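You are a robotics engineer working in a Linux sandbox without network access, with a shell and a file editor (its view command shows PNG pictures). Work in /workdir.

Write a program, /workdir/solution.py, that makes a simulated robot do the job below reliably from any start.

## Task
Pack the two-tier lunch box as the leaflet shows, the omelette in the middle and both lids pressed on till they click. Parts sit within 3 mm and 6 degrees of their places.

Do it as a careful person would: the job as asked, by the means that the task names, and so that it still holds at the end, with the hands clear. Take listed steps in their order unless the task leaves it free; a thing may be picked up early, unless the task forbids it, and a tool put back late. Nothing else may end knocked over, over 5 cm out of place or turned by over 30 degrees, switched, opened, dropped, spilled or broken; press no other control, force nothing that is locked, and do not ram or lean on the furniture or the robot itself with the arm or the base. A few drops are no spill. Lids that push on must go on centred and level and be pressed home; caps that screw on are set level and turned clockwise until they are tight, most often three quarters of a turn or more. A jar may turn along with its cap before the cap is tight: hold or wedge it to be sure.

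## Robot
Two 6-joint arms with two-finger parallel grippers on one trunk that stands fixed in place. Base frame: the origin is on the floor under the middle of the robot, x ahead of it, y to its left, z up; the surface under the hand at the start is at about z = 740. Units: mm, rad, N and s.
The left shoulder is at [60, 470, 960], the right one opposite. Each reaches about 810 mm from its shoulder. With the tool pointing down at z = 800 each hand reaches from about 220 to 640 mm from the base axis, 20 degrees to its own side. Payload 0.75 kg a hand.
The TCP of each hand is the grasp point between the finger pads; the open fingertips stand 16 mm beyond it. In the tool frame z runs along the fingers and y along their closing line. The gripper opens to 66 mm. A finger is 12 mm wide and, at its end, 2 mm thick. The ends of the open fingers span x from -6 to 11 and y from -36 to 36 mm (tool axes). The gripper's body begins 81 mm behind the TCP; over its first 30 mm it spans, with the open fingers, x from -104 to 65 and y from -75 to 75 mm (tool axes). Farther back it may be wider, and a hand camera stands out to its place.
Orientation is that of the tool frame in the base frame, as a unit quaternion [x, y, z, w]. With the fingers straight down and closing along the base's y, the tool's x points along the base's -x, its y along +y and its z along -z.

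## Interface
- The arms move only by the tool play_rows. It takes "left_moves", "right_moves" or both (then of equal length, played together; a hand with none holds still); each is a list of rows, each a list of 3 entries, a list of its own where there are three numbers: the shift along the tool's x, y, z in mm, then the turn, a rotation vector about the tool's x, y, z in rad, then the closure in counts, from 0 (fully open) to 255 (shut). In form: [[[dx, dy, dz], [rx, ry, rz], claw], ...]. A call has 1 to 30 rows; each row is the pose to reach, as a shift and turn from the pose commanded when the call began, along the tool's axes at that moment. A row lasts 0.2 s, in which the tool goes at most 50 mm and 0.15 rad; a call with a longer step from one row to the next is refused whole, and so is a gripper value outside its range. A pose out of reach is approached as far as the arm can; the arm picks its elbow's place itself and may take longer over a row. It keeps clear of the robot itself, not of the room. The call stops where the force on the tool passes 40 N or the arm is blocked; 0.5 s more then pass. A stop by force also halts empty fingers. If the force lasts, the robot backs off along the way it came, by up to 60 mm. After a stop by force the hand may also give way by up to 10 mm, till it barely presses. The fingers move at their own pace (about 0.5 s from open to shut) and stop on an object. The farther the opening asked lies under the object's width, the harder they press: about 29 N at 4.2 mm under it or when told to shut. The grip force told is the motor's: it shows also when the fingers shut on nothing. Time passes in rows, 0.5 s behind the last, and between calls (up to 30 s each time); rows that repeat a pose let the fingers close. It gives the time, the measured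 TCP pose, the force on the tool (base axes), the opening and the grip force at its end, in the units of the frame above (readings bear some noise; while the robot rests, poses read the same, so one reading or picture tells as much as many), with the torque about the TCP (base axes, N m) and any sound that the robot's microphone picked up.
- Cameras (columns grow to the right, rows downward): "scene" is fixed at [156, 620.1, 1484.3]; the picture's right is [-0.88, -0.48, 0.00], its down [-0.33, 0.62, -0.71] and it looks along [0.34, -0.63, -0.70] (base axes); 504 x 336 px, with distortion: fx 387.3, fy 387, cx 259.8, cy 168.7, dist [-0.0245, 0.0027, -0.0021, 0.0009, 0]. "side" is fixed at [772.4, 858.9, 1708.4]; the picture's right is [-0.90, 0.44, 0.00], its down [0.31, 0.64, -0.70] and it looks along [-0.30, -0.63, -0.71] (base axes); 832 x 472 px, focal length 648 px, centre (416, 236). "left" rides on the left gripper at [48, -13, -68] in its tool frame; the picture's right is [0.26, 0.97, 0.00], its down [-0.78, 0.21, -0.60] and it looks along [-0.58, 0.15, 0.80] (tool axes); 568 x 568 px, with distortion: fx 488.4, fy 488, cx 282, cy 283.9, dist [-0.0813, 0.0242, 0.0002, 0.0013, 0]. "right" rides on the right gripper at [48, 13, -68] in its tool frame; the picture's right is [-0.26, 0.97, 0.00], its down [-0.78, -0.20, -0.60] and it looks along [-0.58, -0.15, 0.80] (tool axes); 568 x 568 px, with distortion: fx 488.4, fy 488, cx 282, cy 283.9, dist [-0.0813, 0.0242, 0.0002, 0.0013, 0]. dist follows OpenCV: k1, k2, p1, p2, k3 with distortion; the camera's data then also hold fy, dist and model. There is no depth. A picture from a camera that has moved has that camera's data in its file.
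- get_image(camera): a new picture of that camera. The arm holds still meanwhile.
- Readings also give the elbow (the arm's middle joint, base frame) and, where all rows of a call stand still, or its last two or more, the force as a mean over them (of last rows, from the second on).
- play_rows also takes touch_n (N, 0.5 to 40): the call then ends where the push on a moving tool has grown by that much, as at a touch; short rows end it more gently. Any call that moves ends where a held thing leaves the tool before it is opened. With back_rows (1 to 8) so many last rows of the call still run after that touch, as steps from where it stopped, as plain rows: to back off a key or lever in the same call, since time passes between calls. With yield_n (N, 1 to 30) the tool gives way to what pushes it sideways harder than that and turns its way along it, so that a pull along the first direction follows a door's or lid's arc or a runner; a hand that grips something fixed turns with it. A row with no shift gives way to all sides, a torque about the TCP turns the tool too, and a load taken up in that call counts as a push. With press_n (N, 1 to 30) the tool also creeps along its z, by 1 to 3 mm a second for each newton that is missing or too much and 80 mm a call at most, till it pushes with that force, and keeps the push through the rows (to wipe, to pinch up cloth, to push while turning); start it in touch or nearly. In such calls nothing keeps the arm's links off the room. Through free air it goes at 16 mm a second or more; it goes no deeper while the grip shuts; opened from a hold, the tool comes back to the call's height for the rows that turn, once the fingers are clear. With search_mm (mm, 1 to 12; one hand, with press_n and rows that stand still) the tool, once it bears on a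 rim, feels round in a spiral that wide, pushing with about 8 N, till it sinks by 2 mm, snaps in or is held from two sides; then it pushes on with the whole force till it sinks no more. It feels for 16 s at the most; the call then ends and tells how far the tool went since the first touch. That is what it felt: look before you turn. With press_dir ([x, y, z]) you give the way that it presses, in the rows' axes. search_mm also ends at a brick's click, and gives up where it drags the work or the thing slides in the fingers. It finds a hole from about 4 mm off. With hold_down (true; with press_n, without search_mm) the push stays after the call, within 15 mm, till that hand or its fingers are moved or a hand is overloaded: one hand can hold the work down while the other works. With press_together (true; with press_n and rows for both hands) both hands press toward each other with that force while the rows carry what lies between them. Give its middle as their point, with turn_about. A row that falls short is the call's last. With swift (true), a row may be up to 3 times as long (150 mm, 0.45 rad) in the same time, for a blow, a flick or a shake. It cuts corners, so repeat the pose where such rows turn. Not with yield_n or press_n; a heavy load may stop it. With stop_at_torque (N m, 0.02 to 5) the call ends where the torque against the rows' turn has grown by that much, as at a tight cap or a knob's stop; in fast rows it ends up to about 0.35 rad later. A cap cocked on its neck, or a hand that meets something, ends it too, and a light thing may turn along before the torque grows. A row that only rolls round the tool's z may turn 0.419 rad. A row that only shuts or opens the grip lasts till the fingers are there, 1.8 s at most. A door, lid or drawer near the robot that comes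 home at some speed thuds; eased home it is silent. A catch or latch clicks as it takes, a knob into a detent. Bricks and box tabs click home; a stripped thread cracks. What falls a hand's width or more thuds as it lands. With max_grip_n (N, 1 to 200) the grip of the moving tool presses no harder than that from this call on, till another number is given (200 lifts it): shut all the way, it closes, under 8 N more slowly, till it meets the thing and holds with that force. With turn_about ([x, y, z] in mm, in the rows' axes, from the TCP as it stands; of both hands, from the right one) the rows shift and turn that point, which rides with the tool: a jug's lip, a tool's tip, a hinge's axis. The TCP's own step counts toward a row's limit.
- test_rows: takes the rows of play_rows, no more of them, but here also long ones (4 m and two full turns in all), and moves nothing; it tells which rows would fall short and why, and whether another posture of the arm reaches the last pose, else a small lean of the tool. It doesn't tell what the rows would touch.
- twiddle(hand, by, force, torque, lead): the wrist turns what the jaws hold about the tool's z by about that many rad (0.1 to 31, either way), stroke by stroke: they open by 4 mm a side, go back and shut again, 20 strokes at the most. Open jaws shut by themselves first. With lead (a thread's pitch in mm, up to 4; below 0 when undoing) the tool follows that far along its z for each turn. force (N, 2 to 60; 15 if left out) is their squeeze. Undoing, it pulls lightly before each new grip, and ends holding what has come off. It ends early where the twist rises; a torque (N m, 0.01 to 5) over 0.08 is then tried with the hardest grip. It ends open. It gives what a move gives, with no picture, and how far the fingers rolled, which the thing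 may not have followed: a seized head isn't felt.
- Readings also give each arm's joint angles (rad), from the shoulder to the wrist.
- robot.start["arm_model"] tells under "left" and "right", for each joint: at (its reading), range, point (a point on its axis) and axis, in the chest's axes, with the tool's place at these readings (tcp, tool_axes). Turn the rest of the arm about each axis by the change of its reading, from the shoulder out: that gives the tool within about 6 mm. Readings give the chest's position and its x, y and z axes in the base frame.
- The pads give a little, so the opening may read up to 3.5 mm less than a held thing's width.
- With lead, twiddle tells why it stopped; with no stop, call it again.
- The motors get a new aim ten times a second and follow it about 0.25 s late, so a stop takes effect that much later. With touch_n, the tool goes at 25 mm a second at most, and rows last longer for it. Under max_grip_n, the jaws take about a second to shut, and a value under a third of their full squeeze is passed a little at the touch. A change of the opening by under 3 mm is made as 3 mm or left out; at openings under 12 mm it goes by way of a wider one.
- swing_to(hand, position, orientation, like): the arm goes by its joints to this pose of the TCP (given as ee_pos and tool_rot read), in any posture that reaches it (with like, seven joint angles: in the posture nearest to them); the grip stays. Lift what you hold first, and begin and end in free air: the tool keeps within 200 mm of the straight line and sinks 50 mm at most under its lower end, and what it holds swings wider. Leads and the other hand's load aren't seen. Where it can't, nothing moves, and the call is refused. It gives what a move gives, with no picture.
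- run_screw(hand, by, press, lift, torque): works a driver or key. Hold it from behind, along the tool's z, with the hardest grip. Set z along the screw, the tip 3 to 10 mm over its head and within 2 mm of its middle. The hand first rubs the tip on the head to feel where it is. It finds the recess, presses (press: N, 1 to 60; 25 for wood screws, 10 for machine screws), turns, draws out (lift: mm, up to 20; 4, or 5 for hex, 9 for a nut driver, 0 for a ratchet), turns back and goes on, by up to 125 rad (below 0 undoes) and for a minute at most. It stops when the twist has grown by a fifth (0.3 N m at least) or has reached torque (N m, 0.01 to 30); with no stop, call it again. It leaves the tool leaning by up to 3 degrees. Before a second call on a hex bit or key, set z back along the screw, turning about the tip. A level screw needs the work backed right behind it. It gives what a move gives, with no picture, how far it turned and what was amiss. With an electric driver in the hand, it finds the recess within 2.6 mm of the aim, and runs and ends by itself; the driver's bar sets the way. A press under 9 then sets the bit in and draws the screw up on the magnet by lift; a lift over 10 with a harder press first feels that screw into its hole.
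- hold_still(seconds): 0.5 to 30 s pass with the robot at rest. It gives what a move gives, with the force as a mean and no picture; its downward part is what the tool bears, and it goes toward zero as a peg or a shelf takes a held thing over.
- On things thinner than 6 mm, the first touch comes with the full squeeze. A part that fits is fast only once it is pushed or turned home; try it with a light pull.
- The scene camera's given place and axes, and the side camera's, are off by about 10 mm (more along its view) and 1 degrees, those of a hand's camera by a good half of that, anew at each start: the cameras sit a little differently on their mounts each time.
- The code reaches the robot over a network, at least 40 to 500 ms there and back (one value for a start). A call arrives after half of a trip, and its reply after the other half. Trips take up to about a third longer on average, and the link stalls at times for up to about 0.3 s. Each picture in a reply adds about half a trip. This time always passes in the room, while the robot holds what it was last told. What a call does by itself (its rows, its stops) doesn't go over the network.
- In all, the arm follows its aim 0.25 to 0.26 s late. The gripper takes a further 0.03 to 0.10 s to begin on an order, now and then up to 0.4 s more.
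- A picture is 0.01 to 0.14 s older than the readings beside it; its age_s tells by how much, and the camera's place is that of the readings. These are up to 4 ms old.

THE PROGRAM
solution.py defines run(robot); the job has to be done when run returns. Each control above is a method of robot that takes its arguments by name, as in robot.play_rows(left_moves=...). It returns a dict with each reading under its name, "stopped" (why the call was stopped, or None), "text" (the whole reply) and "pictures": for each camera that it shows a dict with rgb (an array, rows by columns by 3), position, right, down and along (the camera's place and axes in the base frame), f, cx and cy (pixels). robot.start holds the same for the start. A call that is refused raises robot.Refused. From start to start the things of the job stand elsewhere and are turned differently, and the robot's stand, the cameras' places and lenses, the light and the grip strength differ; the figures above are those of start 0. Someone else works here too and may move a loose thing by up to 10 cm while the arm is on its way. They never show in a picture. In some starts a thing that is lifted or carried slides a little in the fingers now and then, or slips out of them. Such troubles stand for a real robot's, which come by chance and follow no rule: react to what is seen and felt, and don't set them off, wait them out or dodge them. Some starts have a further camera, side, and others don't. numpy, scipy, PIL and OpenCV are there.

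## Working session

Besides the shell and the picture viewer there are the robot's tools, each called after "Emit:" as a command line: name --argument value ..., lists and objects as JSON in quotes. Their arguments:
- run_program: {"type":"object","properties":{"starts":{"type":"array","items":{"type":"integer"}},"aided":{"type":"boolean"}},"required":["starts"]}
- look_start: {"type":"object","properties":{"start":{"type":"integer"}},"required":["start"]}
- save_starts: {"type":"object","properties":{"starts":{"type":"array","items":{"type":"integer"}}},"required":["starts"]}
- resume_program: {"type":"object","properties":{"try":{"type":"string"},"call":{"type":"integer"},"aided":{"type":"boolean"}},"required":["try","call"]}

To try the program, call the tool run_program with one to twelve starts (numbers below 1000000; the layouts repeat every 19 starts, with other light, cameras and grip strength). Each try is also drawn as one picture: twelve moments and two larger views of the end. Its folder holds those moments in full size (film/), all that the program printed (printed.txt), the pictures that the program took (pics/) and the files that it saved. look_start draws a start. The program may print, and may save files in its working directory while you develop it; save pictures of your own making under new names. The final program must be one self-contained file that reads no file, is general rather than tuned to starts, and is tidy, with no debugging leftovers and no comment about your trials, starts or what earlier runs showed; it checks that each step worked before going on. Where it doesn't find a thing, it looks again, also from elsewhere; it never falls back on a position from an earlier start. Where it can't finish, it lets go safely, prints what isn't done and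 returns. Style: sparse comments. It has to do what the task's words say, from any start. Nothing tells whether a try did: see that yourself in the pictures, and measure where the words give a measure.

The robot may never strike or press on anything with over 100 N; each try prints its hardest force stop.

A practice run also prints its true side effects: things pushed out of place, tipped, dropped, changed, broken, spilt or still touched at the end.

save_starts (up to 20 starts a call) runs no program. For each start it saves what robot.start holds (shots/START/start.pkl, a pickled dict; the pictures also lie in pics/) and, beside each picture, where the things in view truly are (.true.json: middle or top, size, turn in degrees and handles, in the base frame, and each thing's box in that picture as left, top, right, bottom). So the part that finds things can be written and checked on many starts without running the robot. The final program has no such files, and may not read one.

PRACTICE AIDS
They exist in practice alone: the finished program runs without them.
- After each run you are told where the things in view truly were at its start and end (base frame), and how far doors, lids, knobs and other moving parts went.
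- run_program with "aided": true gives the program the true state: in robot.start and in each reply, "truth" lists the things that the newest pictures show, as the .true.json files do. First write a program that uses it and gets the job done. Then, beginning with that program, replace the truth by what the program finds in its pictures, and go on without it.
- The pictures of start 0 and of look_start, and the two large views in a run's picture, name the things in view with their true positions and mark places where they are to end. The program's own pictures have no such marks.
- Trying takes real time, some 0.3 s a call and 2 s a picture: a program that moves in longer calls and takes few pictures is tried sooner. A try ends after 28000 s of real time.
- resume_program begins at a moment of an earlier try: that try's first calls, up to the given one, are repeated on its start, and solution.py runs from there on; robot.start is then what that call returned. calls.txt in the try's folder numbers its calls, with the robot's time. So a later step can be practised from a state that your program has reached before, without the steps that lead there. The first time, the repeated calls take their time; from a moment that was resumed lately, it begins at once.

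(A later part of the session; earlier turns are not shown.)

```bash
cd /workdir && wc -l src/*.py && cat mk.sh && cat src/kin.py src/vis.py
```

```text
  177 src/arm.py
   87 src/belief.py
   53 src/dbg.py
   40 src/exp1.py
   23 src/exp2.py
   13 src/exp3.py
   74 src/exp4.py
   23 src/exp5.py
   12 src/exp6.py
   25 src/exph.py
  198 src/job.py
   96 src/kin.py
   99 src/parts.py
  126 src/plan.py
  246 src/vis.py
   47 src/world.py
 1339 total
cd /workdir; cat src/kin.py src/vis.py src/parts.py src/belief.py src/arm.py src/world.py src/plan.py src/job.py "$@" > solution.py; python -m py_compile solution.py
import itertools
from collections import namedtuple

import numpy as np
import cv2
from scipy.spatial import ConvexHull
from scipy.spatial.transform import Rotation as Rot

SIGN = {"left": -1.0, "right": 1.0}
FLANGE = np.array([[0.0, 0, 1], [0, 1, 0], [-1, 0, 0]])
UPPER, CRANK, FORE, HAND = np.hypot(300.0, 60.0), np.arctan2(60.0, 300.0), 300.0, 199.75


def rx(a):
    c, s = np.cos(a), np.sin(a)
    return np.array([[1, 0, 0], [0, c, -s], [0, s, c]])


def ry(a):
    c, s = np.cos(a), np.sin(a)
    return np.array([[c, 0, s], [0, 1, 0], [-s, 0, c]])


def rz(a):
    c, s = np.cos(a), np.sin(a)
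    return np.array([[c, -s, 0], [s, c, 0], [0, 0, 1]])


def pose(p=(0, 0, 0), R=None):
    T = np.eye(4)
    T[:3, 3] = p
    if R is not None:
        T[:3, :3] = R
    return T


def inv(T):
    return pose(-T[:3, :3].T @ T[:3, 3], T[:3, :3].T)


def rotvec(R):
    return Rot.from_matrix(R).as_rotvec()


def rotmat(w):
    return Rot.from_rotvec(w).as_matrix()


def twist(d):
    return pose(d[:3], rotmat(d[3:]))


def untwist(T):
    return np.r_[T[:3, 3], rotvec(T[:3, :3])]


def unit(v):
    return v / np.linalg.norm(v, axis=-1, keepdims=True)


def apply(T, P):
    return P @ T[:3, :3].T + T[:3, 3]


def spread(*values):
    """Three lengths in mm and three angles in degrees, as mm and radians."""
    return np.r_[values[:3], np.radians(values[3:])]


def fk(h, q):
    s = SIGN[h]
    R = rz(s * q[0]) @ ry(q[1])
    p = np.array([60.0, -470 * s, 960]) + R @ [60, 0, 300]
    R = R @ ry(q[2] - np.pi / 2)
    p = p + R[:, 0] * FORE
    R = R @ rx(s * q[3]) @ ry(q[4]) @ rx(s * q[5])
    return pose(p + R[:, 0] * HAND, R @ FLANGE)


def ik(h, T):
    s = SIGN[h]
    w = T[:3, 3] - HAND * T[:3, 2] - [60.0, -470 * s, 960]
    r, d = np.hypot(w[0], w[1]), np.linalg.norm(w)
    c = (d * d - UPPER ** 2 - FORE ** 2) / (2 * UPPER * FORE)
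    if abs(c) > 1:
        return None
    bend, az = np.arccos(c), np.arctan2(w[1], w[0])
    rise = np.arctan2(w[2], r) + np.arctan2(FORE * np.sin(bend), UPPER + FORE * c)
    q1, q2 = np.pi / 2 - CRANK - rise, bend + CRANK
    M = (rz(az) @ ry(q1 + q2 - np.pi / 2)).T @ T[:3, :3] @ FLANGE.T
    return np.array([s * az, q1, q2, s * np.arctan2(M[1, 0], -M[2, 0]), np.arccos(np.clip(M[0, 0], -1, 1)),
                     s * np.arctan2(M[0, 1], M[0, 2])])


def down(yaw, pitch=0.0, roll=0.0):
    return rz(yaw) @ ry(-pitch) @ rx(roll) @ np.diag([-1.0, 1, -1])


TABLE = 740.0
RED, GREEN, YELLOW = np.array([1.0, -1, 0]), np.array([-1.5, 1.5, 0]), np.array([0.6, 0.4, -1])
LIGHT, WHITE, NONE = np.ones(3) / 3, np.array([-0.6, 0, 1.4]), np.zeros(3)
UP = np.array([0.0, 0, 1])


def lookup(img, uv):
    flat = uv.reshape(-1, 2).astype(np.float32)
    n = len(flat)
    grid = np.zeros((n // 1024 + 1, 1024, 2), np.float32)
    grid.reshape(-1, 2)[:n] = flat
    out = cv2.remap(img, grid, None, cv2.INTER_LINEAR, borderMode=cv2.BORDER_REPLICATE)
    return out.reshape((-1,) + img.shape[2:])[:n].reshape(uv.shape[:-1] + img.shape[2:])


def ring(length, width, radius, step=2.5):
    """Points and outward normals round a rounded rectangle."""
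    P, N = [], []
    half = np.array([length, width]) / 2 - radius
    for k, s in enumerate([(1, 1), (-1, 1), (-1, -1), (1, -1)]):
        n = max(2, int(round(radius * np.pi / 2 / step)))
        for a in (k + (np.arange(n) + 0.5) / n) * np.pi / 2:
            N.append([np.cos(a), np.sin(a)])
            P.append(half * s + radius * np.array(N[-1]))
        a, span = (k + 1) * np.pi / 2, 2 * half[k % 2]
        n = max(1, int(round(span / (step * (1.5 if span > 100 else 1)))))
        for t in (np.arange(n) + 0.5) / n:
            N.append([np.cos(a), np.sin(a)])
            P.append(half * s + radius * np.array(N[-1]) + t * span * np.array([-np.sin(a), np.cos(a)]))
    return np.pad(P, ((0, 0), (0, 1))), np.pad(N, ((0, 0), (0, 1)))


def prism(length, width, radius, z0, z1, centre=(0, 0, 0)):
    """Half spaces (n, d) of a rounded box."""
    a = np.arange(16) * np.pi / 8
    N = np.stack([np.cos(a), np.sin(a), 0 * a], 1)
    d = np.abs(N[:, :2]) @ (np.array([length, width]) / 2 - radius) + radius + N @ centre
    return np.vstack([np.c_[N, d], [[0, 0, 1, z1], [0, 0, -1, -z0]]])


def blocked(solid, eye, P, margin):
    """Whether the sight lines from eye to P pass through a convex solid."""
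    room = solid[:, 3] + margin - solid[:, :3] @ eye
    rate = (P - eye) @ solid[:, :3].T
    t = room / np.where(np.abs(rate) < 1e-9, 1e-9, rate)
    return np.where(rate < 0, t, 0).max(1) < np.minimum(np.where(rate >= 0, t, 1).min(1), 1)


class Shape:
    """Edge samples: place, tangent, the two faces' normals, and the colour step at an outline and at a crease."""

    def __init__(self):
        self.E, self.solids, self.hollow = np.zeros((0, 6, 3)), [], None

    def add(self, P, tangent, n1, n2, outline, crease):
        self.E = np.concatenate([self.E, np.stack(np.broadcast_arrays(P, tangent, n1, n2, outline, crease), 1)])

    def line(self, a, b, n1, n2, outline, crease, step=1.5):
        a, b, n1, n2 = np.array([a, b, n1, n2], float)
        n = max(1, int(np.linalg.norm(b - a) / step))
        self.add(a + (np.arange(n)[:, None] + 0.5) / n * (b - a), unit(b - a), unit(n1), unit(n2), outline, crease)

    def loft(self, dims, profile, last):
        """Rings of (inset, height, outline, crease), from the foot up; the wall lies between the first two."""
        P, N = ring(*dims)
        runs = np.diff([p[:2] for p in profile], axis=0)
        faces = [(0, -1)] + list(unit(runs[:, ::-1])) + [last]
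        for k, (inset, z, outline, crease) in enumerate(profile):
            n1, n2 = (f[0] * N + f[1] * UP for f in sorted(faces[k:k + 2], key=lambda f: -f[1]))
            self.add(P - inset * N + z * UP, np.cross(UP, N), n1, n2, outline, crease)
        (inset, z0, outline, _), z1 = profile[0], profile[1][1]
        half = np.array([dims[0] / 2 - dims[2], dims[1] / 2 - dims[2], 0])
        for a in (np.arange(48) + 0.5) * np.pi / 24:
            n, face = rz(a)[:, 0], [faces[1][0], 0, faces[1][1]]
            corner = np.sign(n) * half + dims[2] * n
            self.line(corner - inset * n + (z0 + 1) * UP, corner + (z1 - 1) * UP, rz(a - np.pi / 48) @ face,
                      rz(a + np.pi / 48) @ face, outline, NONE, 2.5)
        self.solids.append(prism(dims[0] - 2 * inset, dims[1] - 2 * inset, dims[2] - inset, z0, z1))
        return self

    def hides(self, eye, P, margin):
        hidden = np.zeros(len(P), bool)
        for solid in self.solids:
            hidden |= blocked(solid, eye, P, margin)
        if self.hollow is not None and eye[2] > self.hollow[-2, 3]:
            top, walls = self.hollow[-2, 3], self.hollow[:-2]
            mouth = P + (eye - P) * ((top - P[:, 2]) / np.maximum(eye[2] - P[:, 2], 1e-6))[:, None]
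            inside = [(Q @ walls[:, :3].T < walls[:, 3] - gap).all(1) for Q, gap in ((P, -1), (mouth, 0.5))]
            hidden &= ~(inside[0] & inside[1] & (P[:, 2] > -self.hollow[-1, 3])) & (P[:, 2] < top + 0.6)
        return hidden


class Shot:
    def __init__(self, pic):
        self.rgb = cv2.GaussianBlur(np.asarray(pic["rgb"], np.float32), (0, 0), 0.7)
        u, _, vt = np.linalg.svd(np.array([pic["right"], pic["down"], pic["along"]], float).T)
        self.given = pose(pic["position"], u @ vt)
        self.f = np.array([pic["f"], pic.get("fy") or pic["f"]])
        self.c = np.array([pic["cx"], pic["cy"]], float)
        self.dist = np.zeros(5)
        if pic.get("dist") is not None:
            self.dist[:len(pic["dist"])] = pic["dist"][:5]
        self.free = np.zeros(self.rgb.shape[:2], np.float32)
        self.free[3:-3, 3:-3] = 1
        self.slope = None

    def project(self, X):
        z = np.maximum(X[..., 2], 1.0)
        x, y = np.clip(X[..., 0] / z, -1.5, 1.5), np.clip(X[..., 1] / z, -1.5, 1.5)
        k1, k2, p1, p2, k3 = self.dist
        r2 = x * x + y * y
        k = 1 + r2 * (k1 + r2 * (k2 + r2 * k3))
        return np.stack([x * k + 2 * p1 * x * y + p2 * (r2 + 2 * x * x),
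                         y * k + 2 * p2 * x * y + p1 * (r2 + 2 * y * y)], -1) * self.f + self.c

    def sees(self, uv):
        return lookup(self.free, uv) > 0.99


Edges = namedtuple("Edges", "uv normal colour rows")
Match = namedtuple("Match", "shift cov score count")


def trace(shot, T, shape, others=()):
    """The visible edge samples of a shape at T in the camera's frame, with their pixel motion per twist of the shape."""
    eye = inv(T)[:3, 3]
    E = shape.E
    ray = unit(E[:, 0] - eye)
    f1, f2 = -(ray * E[:, 2]).sum(1), -(ray * E[:, 3]).sum(1)
    outline = (f1 > 0) != (f2 > 0)
    colour = np.where(outline[:, None], E[:, 4], E[:, 5])
    X = apply(T, E[:, 0])
    uv = shot.project(X)
    i = np.flatnonzero((outline | (np.minimum(f1, f2) > 0.08)) & colour.any(1) & (X[:, 2] > 15) & shot.sees(uv)
                       & (np.abs((ray * E[:, 1]).sum(1)) < 0.97))
    i = i[~shape.hides(eye, E[i, 0], -0.5)]
    for back, other in others:
        i = i[~other.hides(back[:3, 3], apply(back, X[i]), 0.8)]
    E, X, uv = E[i], X[i], uv[i]
    m = unit(np.cross(ray[i], E[:, 1]))
    m *= np.sign((m * np.where(outline[i, None], E[:, 3] + E[:, 2], E[:, 3] - E[:, 2])).sum(1))[:, None]
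    normal = unit(shot.project(X + E[:, 1] @ T[:3, :3].T * 0.1) - uv + 1e-12)[:, ::-1] * [1, -1]
    gain = ((shot.project(X + m @ T[:3, :3].T * 0.1) - uv) * normal).sum(1)[:, None] * 10
    g = m * np.abs(gain)
    return Edges(uv, normal * np.sign(gain), colour[i], np.c_[g, np.cross(E[:, 0], g)])


def strength(drop):
    drop = np.maximum(drop, 0) ** 2
    return drop / (drop + 0.035 ** 2)


def steps(shot, edges, reach, count=3):
    """Offsets and strengths of the clearest colour steps along each normal."""
    uv, normal, colour, _ = edges
    d = np.arange(-reach - 1.5, reach + 2, 1.0)
    at = uv[:, None] + d[:, None] * normal[:, None]
    side = normal[:, None, ::-1] * [1.2, -1.2]
    rgb = (lookup(shot.rgb, at) + lookup(shot.rgb, at + side) + lookup(shot.rgb, at - side)) / 3
    level = (np.log(rgb + 10) * colour[:, None]).sum(2)
    drop = level[:, :-1] - level[:, 1:]
    a, b, c = drop[:, :-2], drop[:, 1:-1], drop[:, 2:]
    power = np.where((b >= a) & (b > c), b, 0) * shot.sees((at[:, 1:-2] + at[:, 2:-1]) / 2)
    k = np.argsort(-power, 1)[:, :count]
    rows = np.arange(len(uv))[:, None]
    # The step is placed on plain pixel values, where blur doesn't pull it to the dark side.
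    axis = rgb[rows, np.minimum(k + 4, len(d) - 1)] - rgb[rows, np.maximum(k - 1, 0)]
    slope = (np.diff(rgb, axis=1)[rows[..., None], np.clip(k[..., None] + np.arange(-1, 4), 0, len(d) - 2)]
             * axis[:, :, None]).sum(3)
    j = 1 + slope[..., 1:4].argmax(2)[..., None]
    a, b, c = (np.take_along_axis(slope, j + o, 2)[..., 0] for o in (-1, 0, 1))
    shift = np.clip((a - c) / np.minimum(2 * (a - 2 * b + c), -1e-6), -0.6, 0.6)
    return k - reach + j[..., 0] - 2 + shift, strength(power[rows, k])


def fit(shot, T, cov, shape, others, shift, widths=(5, 3, 1.8, 1.1, 0.8)):
    """Pulls a shape from T and a first twist onto the picture's edges, with a narrowing window."""
    info = np.linalg.inv(cov)
    for width in widths:
        at = T @ twist(shift)
        edges = trace(shot, at, shape, others)
        if len(edges.uv) < 8:
            return Match(np.zeros(6), cov, 0.0, 0)
        D, S = steps(shot, edges, int(2.5 * width + 1.5))
        J, step = edges.rows @ np.kron(np.diag([1, 0]), rotmat(-shift[3:])) + edges.rows * [0, 0, 0, 1, 1, 1], np.zeros(6)
        for _ in range(6):
            like = S * np.exp(-0.5 * ((D - (J @ step)[:, None]) / width) ** 2)
            w = like / (like.sum(1, keepdims=True) + 0.15) / (6 * width ** 2)
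            H = (J * w.sum(1)[:, None]).T @ J + info
            step = np.linalg.solve(H, J.T @ (w * D).sum(1) - info @ shift)
        shift = shift + step
    support = (S * np.exp(-0.5 * ((D - (J @ step)[:, None]) / 1.2) ** 2)).max(1)
    return Match(shift, np.linalg.inv(H), support.mean(), len(support))


def sweep(shot, edges, shifts):
    """Scores picture shifts of a shape's edges."""
    if shot.slope is None:
        level = cv2.GaussianBlur(np.log(shot.rgb + 10), (0, 0), 2.0)
        shot.slope = np.concatenate([cv2.Sobel(level, -1, 1, 0), cv2.Sobel(level, -1, 0, 1)], 2) * shot.free[..., None] / -6
    k = np.linspace(0, len(edges.uv) - 1, min(120, len(edges.uv))).astype(int)
    at = np.rint(edges.uv[k, None] + shifts).astype(int)
    slope = shot.slope[at[..., 1].clip(0, shot.rgb.shape[0] - 1), at[..., 0].clip(0, shot.rgb.shape[1] - 1)]
    across, along = ((slope @ (n[:, :, None] * edges.colour[k, None]).reshape(-1, 6, 1).astype(np.float32))[..., 0]
                     for n in (edges.normal[k], edges.normal[k, ::-1] * [1, -1]))
    return strength(across - np.abs(along)).mean(0)


def search(shot, T, cov, shape, others=(), keep=4):
    """The best fit within the spread cov about T: picture shifts and the two next largest motions are tried out."""
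    edges, info, root = trace(shot, T, shape, others), np.linalg.inv(cov), np.linalg.cholesky(cov)
    n = len(edges.uv)
    if n < 12:
        return Match(np.zeros(6), cov, 0.0, 0)
    motion = edges.rows @ root
    slide = np.linalg.solve(edges.normal.T @ edges.normal + 0.02 * n * np.eye(2), edges.normal.T @ motion)
    _, size, modes = np.linalg.svd((motion - edges.normal @ slide) / np.sqrt(n), full_matrices=False)
    counts = np.minimum(size[:2] * 2.5 / 3, [6, 2]).astype(int)
    grids = [np.arange(-c, c + 1) * 2.5 / (c + 0.5) for c in counts]
    reach = int(min(np.linalg.norm(slide, 2), 40))
    shifts = 3.0 * np.stack(np.mgrid[-reach:reach + 1, -reach:reach + 1], -1).reshape(-1, 2)
    cost = (shifts @ np.linalg.inv(slide @ slide.T + 4 * np.eye(2)) * shifts).sum(1)
    shifts, cost, trials = shifts[cost < 12], cost[cost < 12], []
    for a, b in itertools.product(*grids):
        z = a * modes[0] + b * modes[1]
        guess = root @ (z - np.linalg.pinv(slide) @ slide @ z) if reach else root @ z
        edges = trace(shot, T @ twist(guess), shape, others)
        if len(edges.uv) < 12:
            continue
        scores, J = sweep(shot, edges, shifts) - 0.002 * (cost + a * a + b * b), edges.rows
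        for _ in range(2):
            k = scores.argmax()
            trials.append((scores[k], guess + np.linalg.solve(J.T @ J / 50 + info, J.T @ (edges.normal @ shifts[k]) / 50)))
            scores = np.where(np.linalg.norm(shifts - shifts[k], axis=1) > 8, scores, -1)
    starts = [np.zeros(6)] + [guess for score, guess in sorted(trials, key=lambda t: -t[0])[:keep] if score > 0 and reach > 1]
    merit = lambda m: m.score * m.count / (m.count + 20) - 0.003 * (m.shift @ info @ m.shift)
    best = max((fit(shot, T, cov, shape, others, guess) for guess in starts), key=merit)
    # A rim's two edges are easily mixed up, so neighbouring fits get their chance.
    _, size, modes = np.linalg.svd(motion / np.sqrt(n), full_matrices=False)
    for k, sign in itertools.product(np.flatnonzero(size > 0.8)[:4], (1, -1)):
        if 0.3 < best.score < 0.78:
            nudge = root @ modes[k] * sign * min(4 / size[k], 3)
            best = max(best, fit(shot, T, cov, shape, others, best.shift + nudge, (2.5, 1.5, 1.1, 0.8)), key=merit)
    return best
```

```bash
cd /workdir && cat src/parts.py src/belief.py
```

```text
BOX, TIER, CUP = (172.0, 58.0, 15.4), (165.9, 51.9, 12.5), (44.0, 44.0, 8.0)
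CUPS = ("bean", "omelette", "tomato")
SIZE = {"rice": (172, 58, 42), "inner": (172, 58, 18), "upper": (166, 52, 32), "lid": (172, 58, 28),
        "divider": (3, 45, 41), "rack": (74, 68, 22), **{cup: (44, 44, 42) for cup in CUPS}}
PLUG, SLOT, POCKET, RACK_FLOOR = 6.0, 26.85, 21.0, 10.0
TIP = np.array([3.0, 0, 16.0])


def tub(dims, foot, rim, floor, colour, inner):
    wall, height = rim[-1][0], rim[0][1]
    top = [(0, height, colour, LIGHT * 0.7)] + [(*p, NONE, NONE) for p in rim[:-1]] + [(*rim[-1], inner, LIGHT * 0.7)]
    s = Shape().loft(dims, [(*foot, colour, NONE)] + top, (-1, 0))
    s.hollow = prism(dims[0] - 2 * wall, dims[1] - 2 * wall, dims[2] - wall, floor, height)
    return s


def top_lid():
    s = Shape().loft(BOX, [(0, 0, RED, NONE), (0, 24, RED, NONE), (2.4, 28, RED, LIGHT)], (0, 1))
    s.solids.append(prism(167.2, 53.2, 13, 24, 28))
    for (x, side), end in itertools.product(((52.15, -1), (54.0, 1), (57.2, -1), (59.05, 1)), (1, -1)):
        s.line([end * x, -21, 28], [end * x, 21, 28], UP, UP + [0.02 * side * end, 0, 0], NONE, [0, 1.2, -0.6], 3)
    return s


def divider():
    s = Shape()
    V = np.array([[0, 22.5, 4], [0, 22.5, 37], [0, 18.6, 41], [0, -18.6, 41], [0, -22.5, 37], [0, -22.5, 4]])
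    normals = np.cross(unit(np.diff(V, axis=0)), [1, 0, 0])
    for k, (a, b, n) in enumerate(zip(V, V[1:], normals)):
        for face in np.array([[1, 0, 0], [-1, 0, 0]]):
            s.line(a + 1.46 * face, b + 1.46 * face, n, face, WHITE, LIGHT * (n[2] > 0.5), 1.3)
        if k:
            s.line(a - [1.1, 0, 0], a + [1.1, 0, 0], *sorted(normals[k - 1:k + 1], key=lambda v: -v[2]), WHITE, LIGHT, 0.7)
    s.solids.append(np.vstack([np.c_[normals, (normals * V[:-1]).sum(1)], [[1, 0, 0, 1.5], [-1, 0, 0, 1.5], [0, 0, -1, 0]]]))
    return s


def rack():
    brown = RED + YELLOW * 0.5
    s = Shape().loft((73.6, 67.6, 2.4), [(0, 0.9, brown, NONE), (0, 9.2, brown, LIGHT)], (0, 1))
    s.solids += [prism(14, 56, 5, RACK_FLOOR, 22, (x, 0, 0)) for x in (-POCKET, POCKET)]
    return s


def finger_outline(opening, side):
    """Corners of a finger's outline in the tool frame: outer edge, tip, inner edge."""
    V = np.array([[20.9, 29.3, -47], [7.9, 2.4, 16], [7.9, 0, 16], [-1.9, 0, 16], [-24.9, 6.4, -48.5]])
    return (V + [0, opening / 2, 0]) * [1, side, 1]


def fingers(opening):
    s = Shape()
    for side in (1, -1):
        V = finger_outline(opening, side)
        s.line(V[1], V[1] * 0.5 + V[0] * 0.5, [1, 0, 0.4], [0, side, 0.4], -LIGHT, NONE, 0.7)
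        s.line(V[2], V[3], UP, [0, -side, 0], -LIGHT, NONE, 0.4)
        s.line(V[3], V[3] * 0.35 + V[4] * 0.65, [-1, 0, 0.3], [0, -side, 0], -LIGHT, NONE, 0.9)
    return s


def hide_fingers(shot, mount, opening):
    covered = np.zeros(shot.free.shape, np.uint8)
    for side in (1, -1):
        V = apply(inv(mount), finger_outline(opening, side))
        uv = shot.project(np.vstack([np.linspace(a, b, 12) for a, b in zip(V, V[1:])]))
        cv2.fillPoly(covered, [np.rint(np.vstack([uv, [shot.c[0] + side * 900, 1100]])).astype(np.int32)], 1)
    if opening < 35:
        covered[int(shot.project(apply(inv(mount), np.array([-2.0, 0, 16])))[1]) + int(2.5 * opening):] = 1
    shot.free[cv2.dilate(covered, np.ones((9, 9), np.uint8)) > 0] = 0


def hand_corners(opening):
    """Corners of the two fingers and of the gripper's body, each as a lower and an upper rectangle, in the tool frame."""
    slab = lambda xs, ys, z: [[xs[i], ys[j], z] for i, j in ((0, 0), (0, 1), (1, 1), (1, 0))]
    gap = opening / 2
    finger = np.array([slab((-2.5, 8.5), (gap, gap + 2.5), 16), slab((-37, 30), (gap, gap + 43), -81)])
    return [finger, finger * [1, -1, 1], np.array([slab((-104, 65), (-75, 75), z) for z in (-81, -200)], float)]


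def hand_shape(opening):
    s = Shape()
    s.solids = [ConvexHull(V.reshape(-1, 3)).equations * [1, 1, 1, -1] for V in hand_corners(opening)]
    return s


def hand_points(opening):
    *both, body = hand_corners(opening)
    camera = np.array(list(itertools.product((35, 50, 65), (-30, 0, 30), [-66])))
    underside = np.linspace(np.linspace(*body[0, :2], 9), np.linspace(*body[0, :1:-1], 9), 10)
    points = [np.linspace(*np.r_[V.swapaxes(0, 1), (V + np.roll(V, 1, 1)).swapaxes(0, 1) / 2].swapaxes(0, 1), 17) for V in both]
    return np.vstack([P.reshape(-1, 3) for P in points + [camera, underside]])


SHAPES = {"rice": tub(BOX, (0, 2.6), [(2.5, 42)], 34, RED, RED),
          "inner": tub(BOX, (0.1, PLUG), [(1.3, 18), (2.5, 16.6)], 10, WHITE, LIGHT),
          "upper": tub(TIER, (0, 1.4), [(2.55, 31.8)], 4, -LIGHT, LIGHT), "lid": top_lid(), "divider": divider(), "rack": rack(),
          **{cup: tub(CUP, (0.85, 1.8), [(1.5, 42)], 40, colour, LIGHT) for cup, colour in zip(CUPS, (GREEN, YELLOW, RED))}}


MODEL_NOISE = np.diag(spread(0.08, 0.08, 0.1, 0.08, 0.05, 0.05) ** 2)
ARM_ERRORS = np.r_[np.radians([1, 1, 1, 2.5, 2.5, 2.5]), spread(5, 5, 2, 0.6, 0.6, 0.1), spread(1, 1, 1.2, 0.4, 0.4, 0.4)]
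ARM_PLAY = spread(0.35, 0.35, 0.4, 0.1, 0.1, 0.08)


def planar(mm, degrees):
    return spread(mm, mm, 0.03, 0.02, 0.02, degrees)


class Belief:
    """A Kalman filter over the arms' hidden errors and the things' poses."""

    def __init__(self):
        self.x, self.P = np.zeros(0), np.zeros((0, 0))

    def grow(self, sigma):
        n = len(sigma)
        self.x, self.P = np.pad(self.x, (0, n)), np.pad(self.P, (0, n))
        index = np.arange(len(self.x) - n, len(self.x))
        self.loosen(index, sigma)
        return index

    def loosen(self, index, sigma, keep=1.0):
        self.x[index] *= keep
        self.P[index] *= keep
        self.P[:, index] *= keep
        self.P[index, index] += np.square(sigma)

    def predict(self, arm, body):
        """A thing's pose in a hand camera's frame, and its change with the state."""
        T, D = inv(arm.camera(self.x)) @ body.at(self.x), np.zeros((6, len(self.x)))
        for k in set(arm.chain()) ^ set(body.chain()):
            x = self.x.copy()
            x[k] += 1e-5
            D[:, k] = untwist(inv(T) @ inv(arm.camera(x)) @ body.at(x)) * 1e5
        return T, D

    def update(self, arm, body, T, D, wide, match, sure):
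        """Takes in a match that was fitted under the spread wide. A sure surprise means that the thing has moved."""
        data = np.linalg.inv(match.cov) - np.linalg.inv(wide)
        pull = np.linalg.solve(match.cov, match.shift)
        for moved in (None, body.mover()):
            if moved:
                self.loosen(moved.index, moved.slack)
            cov = D @ self.P @ D.T + MODEL_NOISE
            post = np.linalg.inv(np.linalg.inv(cov) + data)
            shift = post @ pull
            if pull @ (match.shift - shift) < 25:
                break
            if not sure:
                return False
        gain = self.P @ D.T @ np.linalg.inv(cov)
        self.x += gain @ shift
        explained = shift - MODEL_NOISE @ np.linalg.solve(cov, shift)
        self.x += gain @ (explained - untwist(inv(T) @ inv(arm.camera(self.x)) @ body.at(self.x)))
        self.P -= gain @ (cov - post) @ gain.T
        self.P = (self.P + self.P.T) / 2
        return True


class Body:
    """A thing whose pose is told from its parent: the room (None), another thing or the hand that holds it."""

    def __init__(self, belief, name):
        self.belief, self.name, self.kind = belief, name, name.rstrip("12")
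        self.shape, self.size = SHAPES[self.kind], np.array(SIZE[self.kind], float)
        self.index = belief.grow(np.ones(6))
        self.parent, self.base, self.pivot, self.slack = None, None, np.eye(4), None

    def put(self, parent, base, sigma, slack=None, pivot=(0, 0, 0)):
        """Slack is how far it may move unseen; without slack it only moves with its parent."""
        self.parent, self.base, self.slack, self.pivot = parent, base, slack, pose(pivot)
        self.belief.loosen(self.index, sigma, 0.0)

    def local(self, x=None):
        return self.base @ self.pivot @ twist((self.belief.x if x is None else x)[self.index]) @ inv(self.pivot)

    def at(self, x=None):
        return self.local(x) if self.parent is None else self.parent.at(x) @ self.local(x)

    def chain(self):
        return list(self.index) + (self.parent.chain() if self.parent else [])

    def mover(self):
        return self.parent.mover() if self.slack is None else self
```

```bash
cd /workdir && cat src/arm.py src/world.py
```

```text
FRICTION = np.array([5.0, 13, 7, 2.5, 1, 4.5]) * 1e-3
LEARNING = np.array([0.4, 0.5, 0.35, 0.4, 0.3, 0.4])
STIFFNESS = np.array([43.0, 265, 227, 78, 37, 10]) * 1e3
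LOW, HIGH = np.array([-3.0, -1.75, 0.12, -1.3, 0.25, -2.9]), np.array([3.0, 1.19, 2.7, 1.3, 2.1, 2.9])
REACH, STRETCH = 595.0, 601.0


class Trouble(Exception):
    pass


def claw_for(opening):
    return float(np.interp(opening, [0, 13.9, 25.1, 45, 66], [255, 200, 160, 80, 0]))


def raised(T, height):
    return pose([0, 0, height]) @ T


class Arm:
    def __init__(self, robot, belief, side):
        self.robot, self.belief, self.side, self.claw, self.clicks = robot, belief, side, 0.0, 0
        self.index, self.play = belief.grow(ARM_ERRORS), belief.grow(ARM_PLAY)
        self.shoulder = np.array([60.0, -470 * SIGN[side], 960])
        self.read(robot.start)
        self.command, self.bias, self.last_seen = self.reading, np.array([0, 8, -3, 0, 5, 0]) * 1e-3, self.reading
        self.mount = inv(self.reading) @ Shot(robot.start["pictures"][side]).given
        self.mount_score, self.held = 0.6, None

    def read(self, reply):
        get = lambda key: np.array(reply[f"{self.side}_{key}"], float)
        self.reading = pose(get("ee_pos"), Rot.from_quat(get("tool_rot")).as_matrix())
        self.q, self.opening, self.force = np.delete(get("joint angles"), 2), float(get("grip_width")), get("contact_force")
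        self.rest = inv(fk(self.side, self.q)) @ self.reading

    def chain(self):
        return list(self.index) + list(self.play)

    def frames(self, x):
        """The hidden errors: joint offsets, and misplacements before and after the arm."""
        x = self.belief.x if x is None else x
        e = x[self.index]
        return e[:6], pose(self.shoulder) @ twist(e[6:12]) @ pose(-self.shoulder), twist(e[12:] + x[self.play])

    def at(self, x=None):
        offsets, before, after = self.frames(x)
        return before @ fk(self.side, self.q + offsets) @ self.rest @ after

    def camera(self, x=None):
        return self.at(x) @ self.mount

    def tip(self):
        return apply(self.at(), TIP)

    def span(self, T):
        """The distance from the shoulder to the wrist, for one pose or many."""
        wrist = T[..., :3, 3] - HAND * T[..., :3, 2]
        return np.linalg.norm(wrist - apply(self.frames(None)[1], self.shoulder), axis=-1)

    def within(self, T):
        """T, drawn toward the shoulder as far as the reach demands."""
        inward = unit((self.shoulder - T[:3, 3]) * [1, 1, 0])
        while self.span(T) > STRETCH and (self.shoulder - T[:3, 3]) @ inward > 200:
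            T = pose(inward) @ T
        return T

    def joints(self, T):
        """The joint readings at which the hand truly is at T, or None."""
        offsets, before, after = self.frames(None)
        q = ik(self.side, inv(before) @ T @ inv(after))
        return None if q is None else q - offsets

    def reaches(self, T):
        q = self.joints(T)
        return q is not None and bool((q > LOW).all() and (q < HIGH).all()) and self.span(T) < STRETCH + 1

    def send(self, targets, claws=None, **options):
        """Plays poses given as they would read, in as many calls as it takes."""
        claws = claws or [self.claw] * len(targets)
        for k in range(0, len(targets), 30):
            steps = [untwist(inv(self.command) @ T) for T in targets[k:k + 30]]
            rows = [[d[:3].tolist(), d[3:].tolist(), c] for d, c in zip(steps, claws[k:])]
            reply = self.robot.play_rows(**{self.side + "_moves": rows}, **options)
            self.read(reply)
            self.command, self.claw = targets[k + len(rows) - 1], rows[-1][2]
            self.clicks += any(line.startswith("heard") and ("snap" in line or "click" in line) for line in reply["text"].split("\n"))
            if reply["stopped"]:
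                self.command = self.reading
                raise Trouble(f"the {self.side} arm was stopped: {reply['stopped']}")

    def follow(self, path, pace, push=None):
        """Runs through joint readings at pace mm a row, leading each joint by its friction, and ends with a push in N."""
        rows, q, last = [], self.q, self.command
        for goal in path:
            lead = FRICTION * np.clip((goal - q) / 0.0015, -1, 1) - self.bias
            if push is not None:
                lead += self.give(goal, push)
            d = untwist(inv(fk(self.side, q)) @ fk(self.side, goal))
            n = int(max(np.linalg.norm(d[:3]) / pace, np.abs(goal - q).max() / 0.1, np.linalg.norm(d[3:]) / 0.1)) + 1
            for k in range(0 if pace < 10 else 1, n + 1):
                aim = q + (goal - q) * k / n + lead
                aim[2] = max(aim[2], CRANK + 0.05)
                T = fk(self.side, aim)
                d = untwist(inv(last) @ T)
                m = int(max(np.linalg.norm(d[:3]) / (48 if push is None else 3), np.linalg.norm(d[3:]) / 0.14)) + 1
                rows += [last @ twist(d * (j + 1) / m) for j in range(m)]
                last = T
            q = goal
        self.send(rows + [last])
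        if pace < 10 and push is None:
            self.bias += LEARNING * np.clip(self.q - q, -0.015, 0.015)

    def give(self, q, push):
        """How far the soft joints have to be led for the fingertips to push with this force."""
        tips = np.array([apply(fk(self.side, q + d), TIP) for d in np.vstack([np.zeros(6), np.eye(6) * 1e-4])])
        return (tips[1:] - tips[0]) @ push * 1e4 / STIFFNESS

    def line(self, T, pace=20.0, push=None):
        """Moves the hand straight to T."""
        here = self.at()
        d = untwist(inv(here) @ T)
        n = int(np.linalg.norm(d[:3]) / 20) + 1
        path = [self.joints(self.within(here @ twist(d * (k + 1) / n))) for k in range(n)]
        if any(q is None for q in path):
            raise Trouble("a pose is out of reach")
        self.follow(path, pace, push)

    def travel(self, T, floor):
        """Goes to T by way of a height at which the fingertips stay above floor."""
        lift = lambda P: self.within(raised(P, max(0, floor - apply(P, TIP)[2])))
        if self.tip()[2] < floor - 8:
            self.line(lift(self.at()))
        goal = self.joints(lift(T))
        if goal is None:
            raise Trouble("a pose is out of reach")
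        offsets, before, after = self.frames(None)
        path = np.linspace(self.q, goal, int(np.abs(goal - self.q).max() / 0.3) + 2)[1:]
        self.follow([self.joints(lift(before @ fk(self.side, q + offsets) @ after)) for q in path], 25 if self.held else 40)
        if apply(T, TIP)[2] < floor - 1:
            self.line(T)

    def settle(self, T, points=(TIP,), sideways=0.7, height=1.5, tries=8):
        """Corrects until the given points of the hand's frame are near their places at T."""
        T = self.within(T)
        for k in range(tries + 1):
            miss = apply(self.at(), np.array(points)) - apply(T, np.array(points))
            slack = 1 + 0.1 * k
            if np.linalg.norm(miss[:, :2], axis=1).max() < sideways * slack and np.abs(miss[:, 2]).max() < height * slack:
                break
            if k < tries:
                self.line(T, 6.0)
        log('    settle', k, miss.round(1).tolist())  #D
        return np.abs(miss).max()

    def grip(self, opening, **options):
        self.send([self.command] * 2, [claw_for(opening)] * 2, **options)

    def shoot(self):
        shot = Shot(self.robot.get_image(camera=self.side)["pictures"][self.side])
        d = untwist(inv(self.last_seen) @ self.reading)
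        keep = 0.9 * np.exp(-np.linalg.norm(d[:3]) / 200 - np.linalg.norm(d[3:]))
        self.belief.loosen(self.play, ARM_PLAY * np.sqrt(1 - keep ** 2), keep)
        self.last_seen = self.reading
        return shot

    def find_mount(self, shot):
        """Finds where the camera truly sits from the fingers in its picture."""
        given = inv(self.reading) @ shot.given
        turn = np.eye(6)
        turn[:3, 3:] = np.cross(np.eye(3), given[:3, 3])
        cov = turn @ np.diag(spread(6, 6, 6, 0.5, 0.5, 0.5) ** 2) @ turn.T
        match = search(shot, inv(given), cov, fingers(self.opening), keep=6)
        if match.score > self.mount_score:
            self.mount, self.mount_score = inv(inv(given) @ twist(match.shift)), match.score
        return match.score


class World:
    def __init__(self, robot):
        self.robot, self.belief, self.things = robot, Belief(), {}
        self.arms = {side: Arm(robot, self.belief, side) for side in SIGN}

    def other(self, arm):
        return next(a for a in self.arms.values() if a is not arm)

    def add(self, name, T, mm, degrees):
        if name not in self.things:
            self.things[name] = Body(self.belief, name)
        self.things[name].put(None, T, planar(mm, degrees), planar(2, 2))

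    def shoot(self, arm):
        shot = arm.shoot()
        hide_fingers(shot, arm.mount, arm.opening)
        return shot

    def blockers(self, arm, body):
        camera, mate = arm.camera(), self.other(arm)
        reach = np.linalg.norm(body.at()[:3, 3] - camera[:3, 3]) + 180
        views = [(inv(b.at()) @ camera, b.shape) for b in self.things.values() if b is not body]
        views.append((inv(mate.at()) @ camera, hand_shape(mate.opening)))
        return [(back, shape) for back, shape in views if np.linalg.norm(back[:3, 3]) < reach]

    def observe(self, arm, shot, body, wanted=False):
        """Fits one thing in a picture and, if it is well seen, takes that in. None: too little of it is in view."""
        others = self.blockers(arm, body)
        if len(trace(shot, inv(arm.camera()) @ body.at(), body.shape, others).uv) < (30 if wanted else 70 + 0.6 * body.size.max()):
            return None
        T, D = self.belief.predict(arm, body)
        own = D[:, body.mover().index]
        wide = D @ self.belief.P @ D.T + MODEL_NOISE + (own * body.mover().slack ** 2) @ own.T
        match = search(shot, T, wide, body.shape, others)
        if match.score > (0.5 if wanted else 0.62):
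            self.belief.update(arm, body, T, D, wide, match, wanted or match.score > 0.75)
        return match.score

    def look(self, arm, *wanted):
        """Takes a picture, takes in what it shows, and returns those of the wanted things that it does show."""
        shot, camera = self.shoot(arm), inv(arm.camera())
        rest = sorted((b for b in self.things.values() if b not in wanted), key=lambda b: -unit(apply(camera, b.at()[:3, 3]))[2])
        scores = {b: self.observe(arm, shot, b, b in wanted) for b in list(wanted) + rest}
        debug_look(self, arm, shot, scores, wanted)  #D
        return [b for b in wanted if (scores[b] or 0) > 0.5]
```

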